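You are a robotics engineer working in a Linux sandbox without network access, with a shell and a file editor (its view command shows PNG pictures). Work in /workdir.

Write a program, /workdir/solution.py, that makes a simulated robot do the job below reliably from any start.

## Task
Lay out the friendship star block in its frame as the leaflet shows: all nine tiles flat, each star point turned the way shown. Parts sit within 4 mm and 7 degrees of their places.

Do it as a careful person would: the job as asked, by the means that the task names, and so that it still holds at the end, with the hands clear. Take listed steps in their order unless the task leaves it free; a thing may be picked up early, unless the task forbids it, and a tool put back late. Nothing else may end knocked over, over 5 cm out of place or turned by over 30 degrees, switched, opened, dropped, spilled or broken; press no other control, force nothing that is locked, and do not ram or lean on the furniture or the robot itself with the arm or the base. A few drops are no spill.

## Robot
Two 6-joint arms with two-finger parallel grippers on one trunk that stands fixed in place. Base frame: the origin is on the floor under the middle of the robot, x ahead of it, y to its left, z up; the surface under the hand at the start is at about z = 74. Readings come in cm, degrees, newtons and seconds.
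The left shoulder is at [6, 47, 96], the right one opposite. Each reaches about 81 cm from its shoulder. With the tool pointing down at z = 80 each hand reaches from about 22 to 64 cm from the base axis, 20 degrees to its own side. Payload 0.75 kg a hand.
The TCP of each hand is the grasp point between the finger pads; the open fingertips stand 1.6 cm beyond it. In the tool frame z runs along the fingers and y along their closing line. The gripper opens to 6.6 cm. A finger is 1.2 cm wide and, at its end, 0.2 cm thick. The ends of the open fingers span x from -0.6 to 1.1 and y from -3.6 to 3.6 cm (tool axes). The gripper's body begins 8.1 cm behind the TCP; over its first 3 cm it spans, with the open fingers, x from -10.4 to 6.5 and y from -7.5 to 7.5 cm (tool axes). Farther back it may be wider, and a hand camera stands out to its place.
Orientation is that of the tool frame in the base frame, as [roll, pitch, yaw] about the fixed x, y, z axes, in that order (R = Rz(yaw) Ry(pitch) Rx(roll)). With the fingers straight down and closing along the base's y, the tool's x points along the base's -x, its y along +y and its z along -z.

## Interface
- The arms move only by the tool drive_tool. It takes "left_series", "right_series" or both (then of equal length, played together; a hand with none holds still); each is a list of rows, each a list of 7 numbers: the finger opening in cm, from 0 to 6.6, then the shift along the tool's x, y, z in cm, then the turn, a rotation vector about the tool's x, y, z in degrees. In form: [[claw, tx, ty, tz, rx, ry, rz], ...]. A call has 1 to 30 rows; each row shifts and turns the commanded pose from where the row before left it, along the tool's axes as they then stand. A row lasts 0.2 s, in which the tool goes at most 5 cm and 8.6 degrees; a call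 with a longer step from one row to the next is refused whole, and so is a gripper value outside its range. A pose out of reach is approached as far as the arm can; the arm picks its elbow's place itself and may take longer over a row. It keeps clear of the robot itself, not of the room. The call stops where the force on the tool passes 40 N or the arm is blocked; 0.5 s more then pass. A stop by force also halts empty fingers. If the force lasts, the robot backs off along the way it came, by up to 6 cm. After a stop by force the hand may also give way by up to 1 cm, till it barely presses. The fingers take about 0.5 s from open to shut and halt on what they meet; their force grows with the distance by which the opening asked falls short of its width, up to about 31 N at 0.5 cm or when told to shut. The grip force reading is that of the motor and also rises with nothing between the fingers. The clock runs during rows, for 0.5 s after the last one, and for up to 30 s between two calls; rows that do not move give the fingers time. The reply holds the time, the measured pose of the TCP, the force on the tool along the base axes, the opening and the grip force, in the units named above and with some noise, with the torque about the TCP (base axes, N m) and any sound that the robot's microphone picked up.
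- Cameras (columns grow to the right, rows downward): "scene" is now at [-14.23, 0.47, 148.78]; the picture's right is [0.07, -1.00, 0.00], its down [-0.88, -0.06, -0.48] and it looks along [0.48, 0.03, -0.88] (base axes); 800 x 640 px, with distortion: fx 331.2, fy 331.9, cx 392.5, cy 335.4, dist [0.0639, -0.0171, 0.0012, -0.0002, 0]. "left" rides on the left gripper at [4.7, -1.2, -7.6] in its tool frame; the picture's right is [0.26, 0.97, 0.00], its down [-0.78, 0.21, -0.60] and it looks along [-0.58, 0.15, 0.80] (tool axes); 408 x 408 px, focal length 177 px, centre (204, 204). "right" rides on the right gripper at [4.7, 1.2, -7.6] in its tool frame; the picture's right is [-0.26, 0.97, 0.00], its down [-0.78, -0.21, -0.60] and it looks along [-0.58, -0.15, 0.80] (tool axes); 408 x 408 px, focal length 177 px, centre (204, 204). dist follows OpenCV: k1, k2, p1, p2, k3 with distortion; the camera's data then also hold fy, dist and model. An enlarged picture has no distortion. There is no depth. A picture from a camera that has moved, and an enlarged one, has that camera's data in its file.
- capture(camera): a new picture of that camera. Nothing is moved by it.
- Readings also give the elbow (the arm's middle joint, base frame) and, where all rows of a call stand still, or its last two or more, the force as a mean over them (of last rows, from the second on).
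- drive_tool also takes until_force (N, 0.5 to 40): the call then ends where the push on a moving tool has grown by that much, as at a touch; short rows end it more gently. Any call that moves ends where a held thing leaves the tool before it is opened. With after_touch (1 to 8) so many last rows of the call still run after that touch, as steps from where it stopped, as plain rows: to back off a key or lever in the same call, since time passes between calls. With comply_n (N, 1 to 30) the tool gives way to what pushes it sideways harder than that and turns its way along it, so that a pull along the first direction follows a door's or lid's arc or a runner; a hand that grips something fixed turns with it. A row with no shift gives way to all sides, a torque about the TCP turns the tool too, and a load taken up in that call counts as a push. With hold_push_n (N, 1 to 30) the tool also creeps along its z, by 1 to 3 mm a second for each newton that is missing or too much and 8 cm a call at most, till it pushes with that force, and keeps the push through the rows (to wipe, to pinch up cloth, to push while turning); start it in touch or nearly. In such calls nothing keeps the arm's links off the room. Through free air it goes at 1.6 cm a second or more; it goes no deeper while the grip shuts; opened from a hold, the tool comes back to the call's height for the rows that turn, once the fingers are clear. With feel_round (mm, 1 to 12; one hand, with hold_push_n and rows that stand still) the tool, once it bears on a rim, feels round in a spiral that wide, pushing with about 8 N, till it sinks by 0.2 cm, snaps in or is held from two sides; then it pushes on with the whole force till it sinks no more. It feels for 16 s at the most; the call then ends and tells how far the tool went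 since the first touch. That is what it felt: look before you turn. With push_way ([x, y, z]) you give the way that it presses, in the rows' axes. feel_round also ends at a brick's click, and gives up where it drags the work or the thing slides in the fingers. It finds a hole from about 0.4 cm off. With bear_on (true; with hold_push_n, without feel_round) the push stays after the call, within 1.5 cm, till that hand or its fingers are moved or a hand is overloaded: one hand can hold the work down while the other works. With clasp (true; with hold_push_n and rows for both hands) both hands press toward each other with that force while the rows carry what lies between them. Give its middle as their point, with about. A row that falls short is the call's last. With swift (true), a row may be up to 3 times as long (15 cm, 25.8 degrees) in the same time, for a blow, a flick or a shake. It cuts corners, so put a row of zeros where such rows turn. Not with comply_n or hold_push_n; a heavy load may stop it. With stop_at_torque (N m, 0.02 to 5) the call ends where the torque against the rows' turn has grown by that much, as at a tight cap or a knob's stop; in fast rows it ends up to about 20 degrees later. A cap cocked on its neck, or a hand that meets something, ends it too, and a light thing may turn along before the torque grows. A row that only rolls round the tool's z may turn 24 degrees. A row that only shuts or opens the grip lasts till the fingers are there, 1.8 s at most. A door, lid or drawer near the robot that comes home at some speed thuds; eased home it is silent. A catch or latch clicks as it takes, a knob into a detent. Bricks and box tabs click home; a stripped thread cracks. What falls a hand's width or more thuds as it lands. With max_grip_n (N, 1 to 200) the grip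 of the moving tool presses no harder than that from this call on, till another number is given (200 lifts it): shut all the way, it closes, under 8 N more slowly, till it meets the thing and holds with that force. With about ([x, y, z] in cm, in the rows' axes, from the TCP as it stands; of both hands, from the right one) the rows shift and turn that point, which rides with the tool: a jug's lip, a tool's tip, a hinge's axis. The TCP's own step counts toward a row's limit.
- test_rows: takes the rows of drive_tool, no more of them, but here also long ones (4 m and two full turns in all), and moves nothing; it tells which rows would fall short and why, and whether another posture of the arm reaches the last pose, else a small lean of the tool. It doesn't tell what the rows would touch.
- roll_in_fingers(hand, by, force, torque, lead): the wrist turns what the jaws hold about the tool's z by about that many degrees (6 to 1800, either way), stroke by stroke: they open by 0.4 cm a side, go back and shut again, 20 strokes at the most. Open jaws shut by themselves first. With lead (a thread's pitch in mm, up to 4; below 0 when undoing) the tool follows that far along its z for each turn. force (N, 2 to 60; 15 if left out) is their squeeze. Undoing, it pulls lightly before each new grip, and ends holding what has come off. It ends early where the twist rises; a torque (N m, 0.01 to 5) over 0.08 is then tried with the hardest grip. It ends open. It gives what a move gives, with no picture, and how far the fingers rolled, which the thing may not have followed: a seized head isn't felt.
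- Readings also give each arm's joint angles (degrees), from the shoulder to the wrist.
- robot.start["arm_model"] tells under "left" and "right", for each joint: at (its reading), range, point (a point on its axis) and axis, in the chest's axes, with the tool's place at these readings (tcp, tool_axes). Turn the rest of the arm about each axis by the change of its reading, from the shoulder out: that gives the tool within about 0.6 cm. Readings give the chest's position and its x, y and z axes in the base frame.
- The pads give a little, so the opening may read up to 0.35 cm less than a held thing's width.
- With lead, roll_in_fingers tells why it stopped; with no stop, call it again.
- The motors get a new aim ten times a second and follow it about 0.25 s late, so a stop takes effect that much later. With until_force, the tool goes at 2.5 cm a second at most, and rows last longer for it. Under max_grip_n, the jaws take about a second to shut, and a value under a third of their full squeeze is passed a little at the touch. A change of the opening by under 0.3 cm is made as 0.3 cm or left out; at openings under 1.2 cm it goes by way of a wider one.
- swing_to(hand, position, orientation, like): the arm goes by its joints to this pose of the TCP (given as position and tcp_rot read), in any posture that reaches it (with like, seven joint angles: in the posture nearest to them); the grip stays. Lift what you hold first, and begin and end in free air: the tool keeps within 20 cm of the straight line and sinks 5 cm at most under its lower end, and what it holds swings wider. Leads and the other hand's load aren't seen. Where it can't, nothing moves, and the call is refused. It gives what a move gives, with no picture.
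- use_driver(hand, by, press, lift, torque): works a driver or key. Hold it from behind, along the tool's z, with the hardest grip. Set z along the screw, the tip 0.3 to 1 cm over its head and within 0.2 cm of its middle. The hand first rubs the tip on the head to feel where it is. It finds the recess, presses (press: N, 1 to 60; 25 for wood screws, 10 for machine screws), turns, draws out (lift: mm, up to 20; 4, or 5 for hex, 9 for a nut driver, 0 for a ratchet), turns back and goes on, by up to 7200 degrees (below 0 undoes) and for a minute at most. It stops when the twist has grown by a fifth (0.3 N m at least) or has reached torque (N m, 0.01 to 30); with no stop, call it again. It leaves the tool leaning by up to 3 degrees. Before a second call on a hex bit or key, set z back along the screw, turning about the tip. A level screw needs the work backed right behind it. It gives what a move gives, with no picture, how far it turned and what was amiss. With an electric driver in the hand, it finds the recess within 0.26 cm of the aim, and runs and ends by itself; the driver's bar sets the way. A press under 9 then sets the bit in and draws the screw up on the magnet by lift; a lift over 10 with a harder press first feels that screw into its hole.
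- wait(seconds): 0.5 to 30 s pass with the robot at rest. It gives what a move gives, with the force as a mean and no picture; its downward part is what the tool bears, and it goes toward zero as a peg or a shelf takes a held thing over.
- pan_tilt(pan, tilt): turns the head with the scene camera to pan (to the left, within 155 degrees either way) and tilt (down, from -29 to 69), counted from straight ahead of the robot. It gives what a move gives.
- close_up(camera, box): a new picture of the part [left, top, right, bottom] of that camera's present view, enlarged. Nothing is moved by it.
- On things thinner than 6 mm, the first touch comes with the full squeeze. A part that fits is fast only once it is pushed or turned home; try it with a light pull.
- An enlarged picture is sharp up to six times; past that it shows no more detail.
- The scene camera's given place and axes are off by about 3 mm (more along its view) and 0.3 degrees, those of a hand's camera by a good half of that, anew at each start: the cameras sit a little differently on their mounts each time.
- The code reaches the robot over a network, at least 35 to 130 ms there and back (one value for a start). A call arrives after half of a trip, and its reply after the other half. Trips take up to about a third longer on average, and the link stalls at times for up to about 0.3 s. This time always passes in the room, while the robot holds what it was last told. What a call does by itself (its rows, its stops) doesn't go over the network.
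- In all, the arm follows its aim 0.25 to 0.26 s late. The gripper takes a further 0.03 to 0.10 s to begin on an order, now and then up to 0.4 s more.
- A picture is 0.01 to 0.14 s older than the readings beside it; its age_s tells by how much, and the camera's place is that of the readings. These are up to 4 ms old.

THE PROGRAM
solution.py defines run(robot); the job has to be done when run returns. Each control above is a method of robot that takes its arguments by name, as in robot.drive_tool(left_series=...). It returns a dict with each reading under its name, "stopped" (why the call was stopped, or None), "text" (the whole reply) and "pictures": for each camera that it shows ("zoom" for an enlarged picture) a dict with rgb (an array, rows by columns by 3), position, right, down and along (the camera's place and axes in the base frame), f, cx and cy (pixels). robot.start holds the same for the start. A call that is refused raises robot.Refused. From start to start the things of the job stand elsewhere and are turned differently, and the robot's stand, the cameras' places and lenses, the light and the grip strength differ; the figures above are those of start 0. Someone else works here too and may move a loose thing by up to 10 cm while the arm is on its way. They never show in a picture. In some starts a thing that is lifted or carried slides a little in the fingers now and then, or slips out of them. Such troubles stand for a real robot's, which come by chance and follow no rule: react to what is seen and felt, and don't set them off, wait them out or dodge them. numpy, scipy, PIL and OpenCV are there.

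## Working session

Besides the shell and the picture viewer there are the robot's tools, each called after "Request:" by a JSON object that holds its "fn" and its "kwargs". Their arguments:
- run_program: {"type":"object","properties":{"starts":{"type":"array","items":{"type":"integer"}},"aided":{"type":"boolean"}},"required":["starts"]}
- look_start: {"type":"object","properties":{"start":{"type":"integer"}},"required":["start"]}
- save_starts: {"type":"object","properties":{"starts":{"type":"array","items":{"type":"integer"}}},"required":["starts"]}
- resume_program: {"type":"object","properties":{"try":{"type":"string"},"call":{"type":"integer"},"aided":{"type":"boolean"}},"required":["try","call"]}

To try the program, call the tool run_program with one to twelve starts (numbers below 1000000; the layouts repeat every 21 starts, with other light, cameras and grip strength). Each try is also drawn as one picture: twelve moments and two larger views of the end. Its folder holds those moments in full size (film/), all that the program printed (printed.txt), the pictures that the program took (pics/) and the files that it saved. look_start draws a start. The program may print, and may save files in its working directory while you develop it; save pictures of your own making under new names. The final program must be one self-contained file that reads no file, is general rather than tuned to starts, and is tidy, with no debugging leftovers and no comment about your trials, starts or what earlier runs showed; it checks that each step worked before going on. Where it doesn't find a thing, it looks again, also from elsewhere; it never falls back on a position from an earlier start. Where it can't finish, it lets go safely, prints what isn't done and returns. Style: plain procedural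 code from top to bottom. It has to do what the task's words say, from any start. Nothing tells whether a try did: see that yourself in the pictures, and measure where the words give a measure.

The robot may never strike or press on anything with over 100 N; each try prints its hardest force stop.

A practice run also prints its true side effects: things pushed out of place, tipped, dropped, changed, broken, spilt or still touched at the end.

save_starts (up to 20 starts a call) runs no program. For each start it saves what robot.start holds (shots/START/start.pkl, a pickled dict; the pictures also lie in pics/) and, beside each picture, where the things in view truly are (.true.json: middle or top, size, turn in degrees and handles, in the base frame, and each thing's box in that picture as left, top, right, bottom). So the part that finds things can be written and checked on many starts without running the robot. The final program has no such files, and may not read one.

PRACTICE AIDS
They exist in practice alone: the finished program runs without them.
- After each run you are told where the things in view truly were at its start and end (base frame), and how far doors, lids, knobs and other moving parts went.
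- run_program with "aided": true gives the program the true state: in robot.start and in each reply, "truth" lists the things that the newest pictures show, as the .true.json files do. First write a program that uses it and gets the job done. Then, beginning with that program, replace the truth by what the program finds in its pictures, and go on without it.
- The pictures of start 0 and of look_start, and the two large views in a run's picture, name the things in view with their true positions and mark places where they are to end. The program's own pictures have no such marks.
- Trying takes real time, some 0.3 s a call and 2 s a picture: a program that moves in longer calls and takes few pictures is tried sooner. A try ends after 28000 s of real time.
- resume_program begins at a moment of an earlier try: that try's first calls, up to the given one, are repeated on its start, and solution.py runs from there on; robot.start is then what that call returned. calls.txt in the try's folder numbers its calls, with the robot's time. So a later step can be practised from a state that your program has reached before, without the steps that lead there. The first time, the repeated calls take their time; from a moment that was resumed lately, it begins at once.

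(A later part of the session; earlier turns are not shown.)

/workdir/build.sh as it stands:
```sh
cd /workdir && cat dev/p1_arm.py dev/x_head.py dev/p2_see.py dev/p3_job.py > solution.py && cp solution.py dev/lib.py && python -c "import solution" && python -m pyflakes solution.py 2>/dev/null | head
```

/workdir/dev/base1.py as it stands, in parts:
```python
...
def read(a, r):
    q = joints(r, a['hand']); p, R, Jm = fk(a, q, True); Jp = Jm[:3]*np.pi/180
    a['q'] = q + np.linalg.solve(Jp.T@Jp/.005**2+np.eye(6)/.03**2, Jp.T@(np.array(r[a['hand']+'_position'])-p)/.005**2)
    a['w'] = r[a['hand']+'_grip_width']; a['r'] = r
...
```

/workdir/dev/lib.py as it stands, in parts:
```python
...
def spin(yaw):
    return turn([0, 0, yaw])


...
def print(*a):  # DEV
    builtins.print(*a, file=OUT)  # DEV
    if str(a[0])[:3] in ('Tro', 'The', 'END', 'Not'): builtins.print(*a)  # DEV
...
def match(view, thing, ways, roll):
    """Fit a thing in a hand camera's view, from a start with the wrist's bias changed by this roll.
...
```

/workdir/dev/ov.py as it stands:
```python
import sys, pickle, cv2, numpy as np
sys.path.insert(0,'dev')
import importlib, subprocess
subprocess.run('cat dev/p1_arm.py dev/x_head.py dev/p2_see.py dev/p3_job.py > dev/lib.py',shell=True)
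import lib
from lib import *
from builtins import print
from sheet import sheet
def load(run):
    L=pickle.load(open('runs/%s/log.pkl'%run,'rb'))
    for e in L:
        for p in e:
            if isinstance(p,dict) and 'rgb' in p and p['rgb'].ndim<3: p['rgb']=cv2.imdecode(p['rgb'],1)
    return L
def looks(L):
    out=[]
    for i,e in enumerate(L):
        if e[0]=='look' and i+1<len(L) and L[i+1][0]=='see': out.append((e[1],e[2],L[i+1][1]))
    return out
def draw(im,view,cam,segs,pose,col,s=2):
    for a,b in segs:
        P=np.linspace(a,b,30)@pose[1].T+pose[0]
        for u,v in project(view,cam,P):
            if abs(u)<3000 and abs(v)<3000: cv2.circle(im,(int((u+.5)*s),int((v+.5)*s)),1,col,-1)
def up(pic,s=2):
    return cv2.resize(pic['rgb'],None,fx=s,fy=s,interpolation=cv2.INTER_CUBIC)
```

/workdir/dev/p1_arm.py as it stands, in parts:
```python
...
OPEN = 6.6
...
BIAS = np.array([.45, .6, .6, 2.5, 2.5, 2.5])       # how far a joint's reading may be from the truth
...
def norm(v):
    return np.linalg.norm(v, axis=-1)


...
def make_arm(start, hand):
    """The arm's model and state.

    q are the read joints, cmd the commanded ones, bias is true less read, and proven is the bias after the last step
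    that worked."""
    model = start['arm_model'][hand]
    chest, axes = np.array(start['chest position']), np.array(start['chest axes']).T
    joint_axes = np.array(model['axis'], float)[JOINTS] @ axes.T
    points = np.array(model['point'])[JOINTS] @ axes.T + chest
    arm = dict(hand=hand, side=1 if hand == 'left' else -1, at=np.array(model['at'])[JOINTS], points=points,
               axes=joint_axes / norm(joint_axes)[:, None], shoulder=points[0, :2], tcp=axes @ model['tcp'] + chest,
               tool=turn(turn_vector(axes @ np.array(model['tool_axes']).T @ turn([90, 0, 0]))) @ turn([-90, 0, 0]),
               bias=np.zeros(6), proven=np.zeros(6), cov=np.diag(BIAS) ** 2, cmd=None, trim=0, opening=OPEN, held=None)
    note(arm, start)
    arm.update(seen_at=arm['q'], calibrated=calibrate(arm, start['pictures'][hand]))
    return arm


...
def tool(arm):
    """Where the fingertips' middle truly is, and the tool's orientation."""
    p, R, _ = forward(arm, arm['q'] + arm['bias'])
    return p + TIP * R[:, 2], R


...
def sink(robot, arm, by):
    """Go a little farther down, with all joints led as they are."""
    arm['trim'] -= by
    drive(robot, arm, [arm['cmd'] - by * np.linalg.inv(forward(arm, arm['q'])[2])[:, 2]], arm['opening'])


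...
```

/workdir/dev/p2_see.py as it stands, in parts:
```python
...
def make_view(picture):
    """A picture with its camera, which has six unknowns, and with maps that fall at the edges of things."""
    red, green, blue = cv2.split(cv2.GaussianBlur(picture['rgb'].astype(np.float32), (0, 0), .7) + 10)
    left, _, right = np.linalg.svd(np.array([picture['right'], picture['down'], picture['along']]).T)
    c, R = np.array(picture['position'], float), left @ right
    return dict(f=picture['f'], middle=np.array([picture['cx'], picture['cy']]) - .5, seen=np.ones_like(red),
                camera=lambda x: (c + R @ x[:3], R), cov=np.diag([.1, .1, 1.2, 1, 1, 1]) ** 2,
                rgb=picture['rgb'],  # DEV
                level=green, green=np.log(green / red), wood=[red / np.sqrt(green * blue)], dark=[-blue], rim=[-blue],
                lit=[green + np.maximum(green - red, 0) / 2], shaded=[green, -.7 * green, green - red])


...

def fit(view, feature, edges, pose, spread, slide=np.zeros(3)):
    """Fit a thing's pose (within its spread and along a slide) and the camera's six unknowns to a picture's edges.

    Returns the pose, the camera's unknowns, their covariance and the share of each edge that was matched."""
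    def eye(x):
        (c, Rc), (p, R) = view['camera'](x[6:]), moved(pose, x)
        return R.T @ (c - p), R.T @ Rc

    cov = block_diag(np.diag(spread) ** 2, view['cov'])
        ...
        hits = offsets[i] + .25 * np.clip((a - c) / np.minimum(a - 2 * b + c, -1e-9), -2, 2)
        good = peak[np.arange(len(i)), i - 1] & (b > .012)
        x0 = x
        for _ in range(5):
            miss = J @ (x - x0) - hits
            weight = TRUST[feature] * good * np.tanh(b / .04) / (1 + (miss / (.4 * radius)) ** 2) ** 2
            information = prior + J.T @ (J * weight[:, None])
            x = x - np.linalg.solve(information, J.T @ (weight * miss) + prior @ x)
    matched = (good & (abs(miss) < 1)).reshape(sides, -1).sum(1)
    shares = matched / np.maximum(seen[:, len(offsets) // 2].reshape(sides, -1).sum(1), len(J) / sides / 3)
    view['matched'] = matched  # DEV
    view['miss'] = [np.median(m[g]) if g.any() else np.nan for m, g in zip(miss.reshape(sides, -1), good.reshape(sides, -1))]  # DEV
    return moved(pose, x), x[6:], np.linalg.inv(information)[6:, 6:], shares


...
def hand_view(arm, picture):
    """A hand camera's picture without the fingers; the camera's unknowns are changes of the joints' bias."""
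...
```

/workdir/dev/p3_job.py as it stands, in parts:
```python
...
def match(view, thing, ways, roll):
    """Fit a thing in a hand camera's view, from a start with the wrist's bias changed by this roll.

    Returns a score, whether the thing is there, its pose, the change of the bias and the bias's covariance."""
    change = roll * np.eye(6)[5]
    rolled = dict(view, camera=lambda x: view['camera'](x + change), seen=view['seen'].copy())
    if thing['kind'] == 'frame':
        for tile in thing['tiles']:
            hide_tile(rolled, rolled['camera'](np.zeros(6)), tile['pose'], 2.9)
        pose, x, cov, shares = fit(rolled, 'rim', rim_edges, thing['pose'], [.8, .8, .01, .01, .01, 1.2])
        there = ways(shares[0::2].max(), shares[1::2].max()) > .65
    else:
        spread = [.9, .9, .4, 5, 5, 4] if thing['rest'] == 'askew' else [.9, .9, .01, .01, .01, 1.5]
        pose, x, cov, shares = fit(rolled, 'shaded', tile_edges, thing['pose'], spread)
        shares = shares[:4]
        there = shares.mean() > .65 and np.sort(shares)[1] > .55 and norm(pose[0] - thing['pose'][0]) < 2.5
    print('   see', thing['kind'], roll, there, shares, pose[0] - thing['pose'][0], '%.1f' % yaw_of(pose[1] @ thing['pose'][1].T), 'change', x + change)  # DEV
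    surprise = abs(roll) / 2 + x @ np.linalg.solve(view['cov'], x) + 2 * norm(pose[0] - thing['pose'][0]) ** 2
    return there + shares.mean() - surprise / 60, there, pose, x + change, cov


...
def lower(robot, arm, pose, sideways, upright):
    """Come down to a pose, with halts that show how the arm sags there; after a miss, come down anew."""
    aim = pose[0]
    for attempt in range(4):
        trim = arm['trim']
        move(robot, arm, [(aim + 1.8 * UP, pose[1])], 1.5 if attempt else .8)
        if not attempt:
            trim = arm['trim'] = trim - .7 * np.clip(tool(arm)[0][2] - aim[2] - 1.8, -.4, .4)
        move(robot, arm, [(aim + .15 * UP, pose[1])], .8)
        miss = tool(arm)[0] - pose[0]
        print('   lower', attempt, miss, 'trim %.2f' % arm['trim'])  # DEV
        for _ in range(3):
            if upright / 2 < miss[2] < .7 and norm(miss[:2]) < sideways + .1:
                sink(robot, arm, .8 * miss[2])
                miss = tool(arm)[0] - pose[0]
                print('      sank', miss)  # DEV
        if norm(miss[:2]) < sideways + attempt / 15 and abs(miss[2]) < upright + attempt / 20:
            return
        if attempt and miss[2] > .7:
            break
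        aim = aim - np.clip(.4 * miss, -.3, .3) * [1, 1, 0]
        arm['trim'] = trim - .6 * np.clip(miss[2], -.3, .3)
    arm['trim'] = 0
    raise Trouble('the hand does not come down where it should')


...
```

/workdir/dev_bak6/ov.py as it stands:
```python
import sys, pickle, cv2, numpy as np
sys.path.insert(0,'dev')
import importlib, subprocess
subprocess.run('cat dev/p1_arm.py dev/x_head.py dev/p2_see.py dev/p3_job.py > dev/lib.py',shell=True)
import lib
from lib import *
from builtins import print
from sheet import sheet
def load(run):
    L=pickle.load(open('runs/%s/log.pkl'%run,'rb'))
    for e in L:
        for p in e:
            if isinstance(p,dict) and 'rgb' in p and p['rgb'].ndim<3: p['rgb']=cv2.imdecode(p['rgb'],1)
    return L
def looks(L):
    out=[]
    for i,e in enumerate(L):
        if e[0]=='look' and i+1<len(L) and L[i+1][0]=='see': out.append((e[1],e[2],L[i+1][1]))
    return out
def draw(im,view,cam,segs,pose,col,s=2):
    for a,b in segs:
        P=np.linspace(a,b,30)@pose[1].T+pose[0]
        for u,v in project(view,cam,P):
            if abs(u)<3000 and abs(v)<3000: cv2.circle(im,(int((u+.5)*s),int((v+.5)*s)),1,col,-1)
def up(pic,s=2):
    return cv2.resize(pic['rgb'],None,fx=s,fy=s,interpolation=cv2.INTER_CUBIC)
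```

```bash
cd /workdir && cat > dev/margins.py <<'E'
import sys, glob, re, numpy as np
for f in sorted(glob.glob('runs/%s_*/log.txt'%sys.argv[1])):
    T=open(f).read(); L=T.split('\n')
    star=[float(x) for x in re.findall(r'float64\(([\d.]+)\)',T)[:2]]
    cal=[min(float(x) for x in re.search(r'\] \[([^\]]+)\]',l).group(1).split()) for l in L if l.startswith('calibrated')]
    sv=[l for l in L if l.startswith('survey')]
    bad=sum(not re.search(r'\] -?[\d.]+ 9 ',l) for l in sv)
    nb=sum(l.startswith('   bias False') for l in L); ng=sum(l.startswith('   bias True') for l in L)
    hb=sum(l.startswith('   held') and np.sort([float(x) for x in re.search(r'\[([^\]]+)\]',l).group(1).split()])[-3:].mean()<=.75 for l in L)
    low=[int(l.split()[1]) for l in L if l.startswith('   lower')]
    slid=sum(l.startswith('   slid') for l in L); lays=sum(l.startswith('lay') for l in L)
    last={}
    b=[l for l in L if l.startswith('   bias True')]
    B=np.array([[float(x) for x in re.search(r'\[([^\]]+)\]',l).group(1).split()] for l in b])
    print(f.split('/')[1][9:],'star %.2f/%.2f'%tuple(star),'cal',cal,'surveys %d bad %d'%(len(sv),bad),'see %d/%d heldbad %d'%(nb,ng,hb),'lower',np.bincount(low),'lay %d slid %d'%(lays,slid),'nudge',T.count('\nnudge'),'stray',T.count('\nstray'),'maxbias',abs(B).max(0)[3:],'tr',T.count('Trouble'))
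E
python dev/margins.py 024; for s in 2004 2005 2012; do echo == $s; grep -v "^   see .* -\?[0-9]\+ False\|^   see .* -\?\(4\|8\|12\) " runs/024_start$s/log.txt | grep -B9 -A3 "Trouble: the" | cut -c1-200; done
```

```text
1007 star 0.97/0.86 cal [0.89, 1.0] surveys 22 bad 0 see 4/42 heldbad 0 lower [32  1] lay 9 slid 11 nudge 0 stray 2 maxbias [3.92 1.34 7.54] tr 0
2003 star 0.96/0.86 cal [0.94, 0.94] surveys 21 bad 0 see 1/39 heldbad 0 lower [29  1] lay 9 slid 9 nudge 0 stray 0 maxbias [2.63 0.59 2.27] tr 0
2004 star 0.97/0.86 cal [1.0, 0.94] surveys 23 bad 0 see 0/41 heldbad 0 lower [30  1] lay 9 slid 9 nudge 0 stray 0 maxbias [2.64 0.85 0.94] tr 1
2005 star 0.97/0.86 cal [0.94, 0.83] surveys 23 bad 0 see 2/40 heldbad 0 lower [30  3] lay 9 slid 8 nudge 0 stray 0 maxbias [1.36 2.37 4.  ] tr 2
2006 star 0.97/0.86 cal [0.72, 0.89] surveys 22 bad 0 see 3/39 heldbad 0 lower [29] lay 9 slid 7 nudge 1 stray 1 maxbias [1.75 1.1  4.12] tr 2
2007 star 0.97/0.86 cal [1.0, 0.94] surveys 21 bad 0 see 0/38 heldbad 0 lower [29  2] lay 9 slid 9 nudge 0 stray 0 maxbias [1.55 1.07 1.55] tr 0
2008 star 0.96/0.86 cal [0.94, 0.89] surveys 23 bad 0 see 0/42 heldbad 0 lower [31  1] lay 9 slid 9 nudge 0 stray 0 maxbias [3.44 0.6  3.36] tr 0
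2009 star 0.97/0.85 cal [0.83, 1.0] surveys 23 bad 0 see 1/41 heldbad 0 lower [31  1] lay 9 slid 9 nudge 0 stray 0 maxbias [1.08 1.94 2.76] tr 0
2010 star 0.97/0.86 cal [1.0, 1.0] surveys 25 bad 0 see 1/45 heldbad 0 lower [33] lay 9 slid 9 nudge 0 stray 0 maxbias [1.94 0.49 5.13] tr 0
2011 star 0.98/0.86 cal [0.94, 0.89] surveys 22 bad 0 see 1/40 heldbad 0 lower [30] lay 9 slid 9 nudge 0 stray 0 maxbias [1.23 1.47 0.34] tr 0
2012 star 0.97/0.86 cal [1.0, 1.0] surveys 22 bad 0 see 0/39 heldbad 0 lower [30  3] lay 10 slid 9 nudge 0 stray 0 maxbias [2.13 1.71 2.35] tr 1
2013 star 0.97/0.86 cal [1.0, 0.72] surveys 21 bad 0 see 0/38 heldbad 0 lower [29  3] lay 9 slid 9 nudge 0 stray 0 maxbias [3.01 0.26 3.37] tr 0
== 2004
   lower 0 [ 0.01 -0.1  -0.09] trim -0.02
   grip 4.99 [ 0.08 -0.11 -0.05]
   route [61.26 -1.98] [array([ 50., -18.])] [ 56. -29.]
survey [ 1.1  -0.53] [ 40.8  -12.05] 4.5 9 
shift right corner [ 67.12 -29.3   75.6 ] to [ 61.  -38.   75.6] cost 1.0 True
   see corner 0 True [0.94 1.   1.   1.  ] [ 0.42  1.6  -0.  ] -0.0 change [-0.26 -0.05  0.01 -0.08  0.21 -0.09]
   bias True [ 0.25  0.07  0.12 -2.34 -0.25  0.42] [0.34 0.27 0.51 0.31 0.6  0.81]
   see corner 0 True [0.89 1.   0.78 0.61] [0.91 1.07 0.  ] -0.4 change [-0.11  0.01  0.04 -0.05  0.16 -0.14]
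   bias True [ 0.13  0.08  0.15 -2.39 -0.08  0.26] [0.32 0.27 0.49 0.34 0.6  0.78]
Trouble: the corner lies farther off than it seemed
survey [1.7  0.07] [ 41.4  -11.44] 4.5 9 
shift right corner [ 58.88 -18.26  75.6 ] to [ 61.  -38.   75.6] cost 0.3 True
   see corner 0 True [1.   1.   0.89 1.  ] [-0.38 -0.42 -0.  ] 0.1 change [ 0.04 -0.06 -0.06  0.27 -0.17  0.11]
== 2005
survey [-0.23  0.35] [ 44.43 -16.13] 6.3 9 
shift left corner [65.91 26.53 75.6 ] to [59.  28.  75.6] cost 1.0 True
   bias False [0. 0. 0. 0. 0. 0.] [0.47 0.62 0.62 2.36 2.36 2.37]
   bias False [0. 0. 0. 0. 0. 0.] [0.45 0.59 0.59 2.24 2.25 2.25]
   see corner 0 True [0.78 0.56 0.61 0.67] [ 0.16 -0.53  0.  ] 0.0 change [-0.11  0.37  0.26 -0.71  1.44  0.14]
   bias True [-0.11  0.37  0.26 -0.71  1.44  0.14] [0.41 0.39 0.52 1.43 1.43 1.8 ]
   bias True [-0.03  0.42  0.33 -0.62  2.37  4.  ] [0.38 0.32 0.5  1.24 1.2  1.51]
   lower 0 [ 0.11 -0.05  2.1 ] trim -0.28
   lower 1 [ 0.2  -0.05  1.81] trim -0.46
Trouble: the hand does not come down where it should
survey [0.37 0.07] [ 45.04 -16.41] 6.3 9 
shift left corner [64.94 17.69 75.6 ] to [58.  27.  75.6] cost 1.4 True
   see corner 0 True [1.   0.94 0.   0.94] [-0.43  0.02  0.  ] -0.3 change [-0.08  0.08 -0.    0.22 -0.78  0.96]
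== 2012
survey [-0.04 -0.56] [ 47.35 -20.43] -4.1 9 co f 4.95 -5.19 y0.4 t1.4 | po f 4.82 -0.06 y0.3 t0.9 | co f 4.59 5.22 y0.3 t1.1
lay [1 0] point [ 43.64 -35.29  75.6 ] entry [-1.02 -0.6 ] False
   see point 0 True [1.   0.33 1.   1.  ] [-0.55 -0.16 -0.  ] -0.1 change [ 0.    0.01 -0.11  0.   -0.   -0.02]
   bias True [ 0.35  0.04 -0.09 -2.05 -0.3   1.44] [0.35 0.28 0.48 0.29 0.38 0.6 ]
   lower 0 [ 0.06 -0.04  0.69] trim -0.12
      sank [ 0.1  -0.03  0.69]
      sank [ 0.11 -0.03  0.66]
      sank [0.13 0.   0.7 ]
   lower 1 [0.45 0.08 2.05] trim -0.30
Trouble: the hand does not come down where it should
survey [-0.31 -0.64] [ 47.08 -20.49] -4.1 9 co f 4.94 -5.20 y0.4 t1.4 | po f 4.82 -0.07 y0.3 t0.9 | co f 4.59 5.20 y0.2 t1.1
lay [1 0] point [ 36.8  -35.82  75.6 ] entry [-1.02 -0.6 ] False
   see point 0 True [1.   0.89 1.   1.  ] [ 0.1   0.05 -0.  ] 0.0 change [-0.   -0.11 -0.03  0.24  0.54  0.04]
```

```bash
cd /workdir && cat > dev/t46.py <<'E'
import glob,re,numpy as np
seqs=[]
for f in sorted(glob.glob('runs/*/log.txt')):
    if int(f[5:8])<13: continue
    L=open(f).read().split('\n'); cur=None
    for i,l in enumerate(L):
        if l.startswith('   lower') or l.startswith('      sank'):
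            z=[float(x) for x in re.search(r'\[([^\]]+)\]',l).group(1).split()]
            if l.startswith('   lower 0'): cur=[]
            cur.append(('L' if 'lower' in l else 's')+'%.2f'%z[2]+('(%.2f)'%np.hypot(z[0],z[1]) if np.hypot(z[0],z[1])>.35 else ''))
        elif cur is not None:
            seqs.append((f.split('/')[1],cur,l[:42])); cur=None
print(len(seqs))
for r,c,l in seqs:
    if max(float(re.match(r'.(-?[\d.]+)',x).group(1)) for x in c)>.42 or 'come down' in l: print(r,' '.join(c),'|',l)
E
python dev/t46.py; cat > dev/t47.py <<'E'
from ov import *
L=load('024_start2005'); ls=looks(L)
idx=[i for i,(a,p,t) in enumerate(ls) if a['hand']=='left'][:5]
cv2.imwrite('v.png',np.hstack([ls[i][1]['rgb'] for i in idx[:4]])[:,:,::-1])
E
python dev/t47.py; grep -A36 "shift left corner .65.91" runs/024_start2005/log.txt | grep -v " False \[.*change" | cut -c1-170
```

```text
1882
013_start15 L1.15(0.84) L1.09(0.39) | Trouble: the hand does not come down where
013_start15 L0.49 L-0.04 |    grip 4.97 [-0.01 -0.13 -0.06]
013_start4 L0.46 L0.04 |    grip 4.97 [ 0.08 -0.07 -0.04]
013_start6 L0.14 L0.18 L-0.22(0.38) L0.17 | Trouble: the hand does not come down where
013_start7 L0.45 L0.21 |    grip 4.98 [-0.03 -0.12  0.17]
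013_start7 L-0.16 L0.17 L-0.31 L0.40 | Trouble: the hand does not come down where
013_start8 L0.14 L-0.20 L0.35 L-0.33(0.37) | Trouble: the hand does not come down where
013_start9 L0.46 L0.24 |    grip 5.0 [ 0.24 -0.08  0.33]
015_start10 L0.48(2.13) L-0.41(2.25) L-0.45(2.39) L0.72(2.06) | Trouble: the hand does not come down where
015_start12 L0.52 s-0.25 |    grip 4.97 [ 0.07 -0.08 -0.25]
015_start13 L0.49 s-0.09 |    grip 4.96 [ 0.02 -0.02 -0.09]
015_start17 L2.85(1.04) L-0.28(0.44) |    grip 4.96 [-0.34  0.27 -0.27]
018_start12 L0.44 s0.13 s-0.00 |    grip 4.97 [ 0.12  0.06 -0.18]
018_start13 L-0.29(0.38) L0.48 s0.05 |    grip 4.96 [0.38 0.18 0.07]
018_start17 L0.24(0.54) L0.45(0.37) s0.09(0.37) |    grip 4.98 [ 0.13 -0.36  0.06]
018_start18 L-0.21 L0.49 s0.03 |    grip 4.97 [ 0.17 -0.12  0.01]
018_start18 L1.11(1.19) L-0.06(0.52) L-0.22(0.36) |    grip 4.97 [ 0.23 -0.31 -0.24]
018_start18 L-0.35(0.60) L0.68(0.67) L-0.60 L-0.67(0.38) | Trouble: the hand does not come down where
018_start18 L-0.66(0.60) L1.04(0.86) | Trouble: the hand does not come down where
018_start18 L-0.75(0.75) L0.57(0.72) L0.82(0.60) | Trouble: the hand does not come down where
018_start18 L1.07(1.39) L0.73(0.97) | Trouble: the hand does not come down where
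018_start18 L0.23(0.89) L0.77(0.86) | Trouble: the hand does not come down where
018_start18 L-0.56(0.76) L1.01(1.04) | Trouble: the hand does not come down where
018_start18 L0.61(1.20) L0.76(0.99) | Trouble: the hand does not come down where
018_start18 L0.47(1.09) L0.79(1.02) | Trouble: the hand does not come down where
018_start18 L0.27(1.16) L0.41(0.95) L0.76(0.78) | Trouble: the hand does not come down where
018_start18 L-0.55(0.59) L1.33(1.08) | Trouble: the hand does not come down where
018_start18 L-0.57(0.73) L0.92(1.06) | Trouble: the hand does not come down where
018_start18 L-0.47(0.79) L0.87(0.88) | Trouble: the hand does not come down where
018_start18 L0.69(1.17) L0.82(1.12) | Trouble: the hand does not come down where
018_start18 L1.09(1.37) L0.72(1.02) | Trouble: the hand does not come down where
018_start18 L-0.24(0.80) L1.19(1.05) | Trouble: the hand does not come down where
018_start18 L0.42(1.02) L0.55(0.70) L0.71(0.83) | Trouble: the hand does not come down where
018_start18 L0.88(1.22) L0.78(0.98) | Trouble: the hand does not come down where
018_start18 L-0.65(0.70) L0.85(1.03) | Trouble: the hand does not come down where
018_start18 L-0.81(0.60) L0.93(0.81) | Trouble: the hand does not come down where
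018_start18 L-0.12(0.98) L0.97(0.83) | Trouble: the hand does not come down where
018_start18 L-0.64(0.79) L0.86(0.98) | Trouble: the hand does not come down where
019_start18 L0.49 s-0.11 |    grip 4.97 [ 0.05 -0.14 -0.17]
019_start8 L0.57 s0.25 s-0.22 |    grip 4.96 [ 0.24 -0.07 -0.23]
020_start0 L9.59(1.54) L9.10(2.01) | Trouble: the hand does not come down where
020_start0 L0.55 s-0.09 |    grip 4.97 [ 0.07  0.08 -0.08]
020_start0 L0.51 s-0.04 |    grip 4.97 [ 0.08  0.19 -0.08]
020_start2 L0.50 s0.49 s0.48 s0.47 L0.49 s0.48 s0.47 s0.47 L0.49 s0.48 s0.47 s0.46 L0.48 s0.46 s0.45 s0.44 | Trouble: the hand does not come down where
020_start2 L-0.20(0.40) L0.59 s-0.23 |    grip 4.97 [-0.    0.06 -0.16]
021_start0 L0.51 s-0.08 |    grip 2.82 [ 0.05  0.21 -0.11]
021_start1 L0.50 s0.29 s0.27 s0.19 |    held [1.   0.   0.11 0.   0.  ] [ 0.11 
021_start5 L1.68(0.41) L0.11 |    grip 4.96 [-0.29  0.06  0.03]
023_start1007 L0.09(0.48) L0.74 | Trouble: the hand does not come down where
023_start1007 L0.97 L0.97 | Trouble: the hand does not come down where
023_start1007 L0.96 L0.95 | Trouble: the hand does not come down where
023_start1007 L0.91 L0.91 | Trouble: the hand does not come down where
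023_start1007 L0.88 L0.84 | Trouble: the hand does not come down where
024_start1007 L0.44 s-0.10 |    grip 5.03 [ 0.08  0.14 -0.12]
024_start2004 L0.58 s0.09 |    grip 4.97 [ 0.12  0.06 -0.05]
024_start2005 L2.10 L1.81 | Trouble: the hand does not come down where
024_start2007 L-0.29(0.40) L0.61 s0.09 |    grip 4.99 [ 0.39 -0.01  0.08]
024_start2007 L0.48 s0.06 |    grip 4.99 [0.04 0.22 0.05]
024_start2008 L0.43 s0.28 s-0.00 |    grip 4.97 [ 0.21 -0.1  -0.01]
024_start2009 L0.55 s-0.12 |    grip 4.96 [ 0.08  0.07 -0.13]
024_start2010 L0.57 s0.25 s-0.09 |    grip 2.83 [ 0.19  0.03 -0.12]
024_start2011 L0.47 s0.08 |    grip 2.82 [-0.13  0.21  0.07]
024_start2012 L1.96(0.65) L0.25 s0.18 s0.17 s0.15 |    grip 4.97 [-0.12  0.08  0.43]
024_start2012 L0.69 s0.69 s0.66 s0.70 L2.05(0.46) | Trouble: the hand does not come down where
024_start2013 L0.44 s-0.01 |    grip 4.99 [-0.02 -0.06 -0.03]
024_start2013 L0.25 s-0.25 L0.51 s0.03 |    grip 4.95 [-0.11  0.11 -0.07]
shift left corner [65.91 26.53 75.6 ] to [59.  28.  75.6] cost 1.0 True
   bias False [0. 0. 0. 0. 0. 0.] [0.47 0.62 0.62 2.36 2.36 2.37]
   bias False [0. 0. 0. 0. 0. 0.] [0.45 0.59 0.59 2.24 2.25 2.25]
   see corner 0 True [0.78 0.56 0.61 0.67] [ 0.16 -0.53  0.  ] 0.0 change [-0.11  0.37  0.26 -0.71  1.44  0.14]
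   bias True [-0.11  0.37  0.26 -0.71  1.44  0.14] [0.41 0.39 0.52 1.43 1.43 1.8 ]
   see corner 4 True [0.83 0.39 0.72 0.67] [ 1.32 -0.03  0.  ] 0.1 change [0.08 0.06 0.08 0.06 0.94 3.87]
   bias True [-0.03  0.42  0.33 -0.62  2.37  4.  ] [0.38 0.32 0.5  1.24 1.2  1.51]
   lower 0 [ 0.11 -0.05  2.1 ] trim -0.28
   lower 1 [ 0.2  -0.05  1.81] trim -0.46
Trouble: the hand does not come down where it should
survey [0.37 0.07] [ 45.04 -16.41] 6.3 9 
```

View /workdir/v.png

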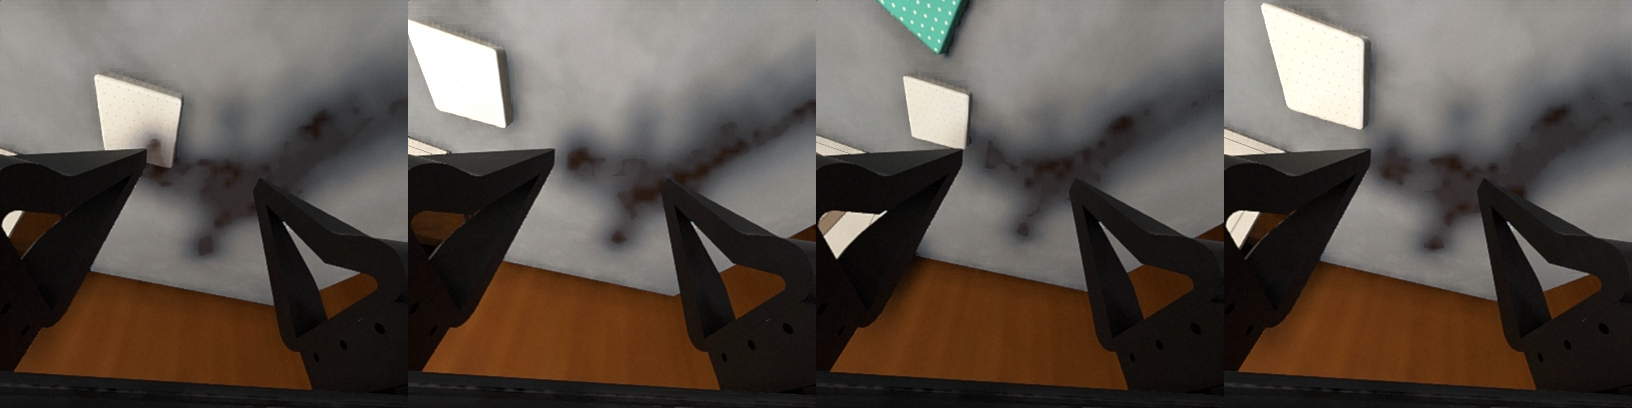

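```bash
cd /workdir && python - <<'E'
s=open('dev/p2_see.py').read()
a="    view['matched'] = matched  # DEV\n"
s=s.replace(a,a+"    view['out'][:] = [b.reshape(sides, -1), (good & (abs(miss) < 1)).reshape(sides, -1), seen[:, len(offsets) // 2].reshape(sides, -1)]  # DEV\n")
s=s.replace("rgb=picture['rgb'],  # DEV","rgb=picture['rgb'], out=[],  # DEV")
open('dev/p2_see.py','w').write(s)
E
cat > dev/t48.py <<'E'
from ov import *
import glob
rng=np.random.default_rng(1)
T=[];F=[]
def feats(view,pose,kind):
    b,m,seen=view['out']; out=[]
    for thr in .012,.02,.03,.04,.06:
        sh=((m&(b>thr)).sum(1)/np.maximum(seen.sum(1),b.shape[1]/3))[:4]
        out+= [sh.mean(),np.sort(sh)[1]]
    return out
for f in sorted(glob.glob('runs/02[0-4]_*/log.pkl'))+sorted(glob.glob('runs/01[89]_*/log.pkl')):
    r=f.split('/')[1]
    if r=='023_start1007': continue
    ls=looks(load(r))
    for i,(arm,pic,thing) in enumerate(ls):
        if thing['kind']=='frame': continue
        a=dict(arm); v=hand_view(a,pic)
        s,there,pose,ch,cov=match(v,thing,min,0)
        T.append((r,i,thing['kind'],thing['rest'],there,feats(v,pose,thing['kind'])))
        if i%2==0 and thing['rest']=='table':
            for k in range(3):
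                d=spin(rng.uniform(0,360))@[rng.uniform(6.5,8),0,0]
                t=dict(thing,pose=(thing['pose'][0]+d,thing['pose'][1]))
                s,there,pose,ch,cov=match(v,t,min,0)
                F.append((r,i,thing['kind'],thing['rest'],there,feats(v,pose,thing['kind'])))
pickle.dump((T,F),open('/tmp/tf.pkl','wb'))
E
python dev/t48.py; cat > dev/t49.py <<'E'
import pickle, numpy as np
np.set_printoptions(precision=2,suppress=True,linewidth=200)
T,F=pickle.load(open('/tmp/tf.pkl','rb'))
t=np.array([x[5] for x in T if x[4]]); f=np.array([x[5] for x in F]); ft=np.array([x[5] for x in F if x[4]])
print(len(T),len(t),len(F),len(ft))
print('true pct',np.percentile(t,[0,.5,1,2,5,50],axis=0),sep='\n')
print('false pct',np.percentile(f,[50,90,99,100],axis=0),sep='\n'); print('false accepted',ft[:25],sep='\n')
for x in sorted([x for x in T if x[4]],key=lambda x:x[5][4])[:16]: print(x[:4],np.array(x[5]))
E
python dev/t49.py
```

```text
894 854 1176 11
true pct
[[0.65 0.56 0.53 0.11 0.29 0.06 0.26 0.   0.14 0.  ]
 [0.68 0.61 0.64 0.56 0.55 0.34 0.5  0.22 0.47 0.01]
 [0.69 0.67 0.67 0.61 0.62 0.53 0.57 0.39 0.52 0.17]
 [0.72 0.72 0.69 0.67 0.68 0.67 0.64 0.61 0.58 0.5 ]
 [0.75 0.78 0.75 0.78 0.74 0.78 0.72 0.72 0.67 0.65]
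 [0.96 1.   0.96 1.   0.96 1.   0.94 1.   0.93 0.94]]
false pct
[[0.32 0.17 0.24 0.06 0.18 0.   0.15 0.   0.1  0.  ]
 [0.53 0.5  0.42 0.33 0.33 0.22 0.29 0.17 0.25 0.06]
 [0.68 0.67 0.6  0.56 0.52 0.44 0.46 0.39 0.38 0.28]
 [1.   1.   1.   1.   1.   1.   1.   1.   1.   1.  ]]
false accepted
[[0.67 0.61 0.54 0.44 0.39 0.22 0.24 0.   0.18 0.  ]
 [0.68 0.56 0.45 0.33 0.3  0.11 0.24 0.11 0.04 0.  ]
 [0.73 0.64 0.64 0.45 0.53 0.39 0.46 0.28 0.28 0.  ]
 [0.68 0.57 0.62 0.5  0.33 0.25 0.24 0.08 0.17 0.  ]
 [0.67 0.67 0.63 0.61 0.5  0.35 0.42 0.35 0.28 0.22]
 [0.68 0.61 0.53 0.44 0.31 0.33 0.21 0.17 0.12 0.  ]
 [1.   1.   1.   1.   1.   1.   1.   1.   1.   1.  ]
 [0.68 0.62 0.67 0.62 0.66 0.62 0.58 0.5  0.39 0.33]
 [0.68 0.56 0.44 0.33 0.29 0.   0.25 0.   0.24 0.  ]
 [0.67 0.61 0.4  0.28 0.28 0.17 0.17 0.11 0.11 0.  ]
 [0.68 0.67 0.47 0.44 0.21 0.22 0.1  0.11 0.03 0.  ]]
('024_start2005', 4, 'corner', 'table') [0.69 0.67 0.54 0.5  0.29 0.06 0.26 0.06 0.14 0.  ]
('024_start2004', 4, 'corner', 'table') [0.77 0.67 0.66 0.61 0.43 0.22 0.38 0.22 0.26 0.  ]
('020_start0', 12, 'centre', 'table') [0.69 0.56 0.53 0.28 0.51 0.28 0.49 0.17 0.44 0.11]
('019_start5', 4, 'point', 'table') [0.65 0.56 0.54 0.11 0.51 0.06 0.5  0.   0.5  0.  ]
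('021_start5', 7, 'point', 'table') [0.68 0.56 0.64 0.39 0.53 0.06 0.51 0.06 0.5  0.  ]
('018_start11', 4, 'corner', 'table') [0.67 0.72 0.64 0.61 0.6  0.5  0.57 0.39 0.49 0.06]
('024_start2011', 11, 'corner', 'table') [0.78 0.72 0.69 0.56 0.6  0.56 0.54 0.56 0.54 0.56]
('024_start2008', 5, 'point', 'table') [0.69 0.78 0.67 0.78 0.62 0.78 0.58 0.72 0.54 0.56]
('024_start2010', 36, 'corner', 'table') [0.74 0.56 0.68 0.56 0.62 0.56 0.58 0.5  0.54 0.33]
('018_start12', 2, 'corner', 'table') [0.69 0.78 0.67 0.78 0.62 0.67 0.57 0.67 0.46 0.44]
('021_start5', 14, 'corner', 'table') [0.69 0.61 0.69 0.61 0.64 0.5  0.49 0.22 0.46 0.11]
('018_start17', 10, 'corner', 'askew') [0.65 0.72 0.65 0.72 0.64 0.72 0.64 0.72 0.64 0.72]
('020_start0', 4, 'corner', 'table') [0.74 0.67 0.69 0.61 0.65 0.5  0.57 0.28 0.49 0.  ]
('024_start2004', 6, 'corner', 'table') [0.78 0.72 0.69 0.67 0.65 0.61 0.65 0.61 0.58 0.5 ]
('018_start17', 1, 'point', 'table') [0.67 0.72 0.67 0.72 0.65 0.67 0.65 0.67 0.64 0.67]
('021_start0', 32, 'corner', 'table') [0.72 0.83 0.69 0.83 0.67 0.78 0.65 0.72 0.61 0.67]
```

```bash
cd /workdir && python - <<'E'
def edit(p, pairs):
    s=open(p).read()
    for a,b in pairs:
        assert s.count(a)==1,(a,s.count(a))
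        s=s.replace(a,b)
    open(p,'w').write(s)
edit('dev/p2_see.py',[
("def fit(view, feature, edges, pose, spread, slide=np.zeros(3)):","def fit(view, feature, edges, pose, spread, slide=np.zeros(3), steep=0):"),
("""    Returns the pose, the camera's unknowns, their covariance and the share of each edge that was matched.\"\"\"""",
 """    Returns the pose, the camera's unknowns, their covariance and the share of each edge that met so steep a fall.\"\"\""""),
("    matched = (good & (abs(miss) < 1)).reshape","    matched = (good & (abs(miss) < 1) & (b > steep)).reshape"),
])
edit('dev/p3_job.py',[
("""fit(rolled, 'shaded', tile_edges, thing['pose'], spread)
""","""fit(rolled, 'shaded', tile_edges, thing['pose'], spread, steep=.03)
"""),
("shares.mean() > .65 and np.sort(shares)[1] > .55 and","shares.mean() > .61 and np.sort(shares)[1] > .52 and"),
("""        for _ in range(3):
            if upright / 2 < miss[2] < .7 and norm(miss[:2]) < sideways + .1:
                sink(robot, arm, .8 * miss[2])
                miss = tool(arm)[0] - pose[0]
""","""        blocked = miss[2] > .7 and (attempt or norm(miss[:2]) < .3)
        for _ in range(3):
            if upright / 2 < miss[2] < .7 and norm(miss[:2]) < sideways + .1 and not blocked:
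                sink(robot, arm, .8 * miss[2])
                height, miss = miss[2], tool(arm)[0] - pose[0]
                blocked = miss[2] > max(.35, height - .07)
"""),
("""        if attempt and miss[2] > .7:
            break
""","""        if blocked:
            break
"""),
('''"""Come down to a pose, with halts that show how the arm sags there; after a miss, come down anew."""''',
 '''"""Come down to a pose, with halts that show how the arm sags there; after a miss in free air, come down anew."""'''),
])
edit('dev/p1_arm.py',[("""               bias=np.zeros(6), proven=np.zeros(6), cov=np.diag(BIAS) ** 2, cmd=None, trim=0, opening=OPEN, held=None)""",
"""               bias=np.zeros(6), proven=np.zeros(6), cov=np.diag(BIAS) ** 2,
               cmd=None, trim=0, opening=OPEN, held=None)""")])
E
sh build.sh; python dev/t45.py 021_start0 021_start1 021_start5 021_start9 024_start1007 024_start2003 024_start2006 024_start2008 024_start2010 024_start2011 024_start2013 | grep tile
```

```text
('tile', 0, 'new') n 56 seen 56 xy [0.02 0.06 0.14] >.4: 0 yaw [0.09 0.28 1.29] sd [1.47 1.56 2.11]
('tile', 0, 'old') n 56 seen 56 xy [0.02 0.06 0.17] >.4: 0 yaw [0.09 0.24 0.48] sd [1.47 1.55 2.11]
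('tile', 1, 'new') n 56 seen 56 xy [0.07 0.11 0.21] >.4: 0 yaw [0.5  0.93 1.64] sd [1.48 1.56 2.11]
('tile', 1, 'old') n 56 seen 37 xy [0.08 0.14 0.21] >.4: 0 yaw [0.87 2.4  3.07] sd [1.49 1.6  2.12]
```

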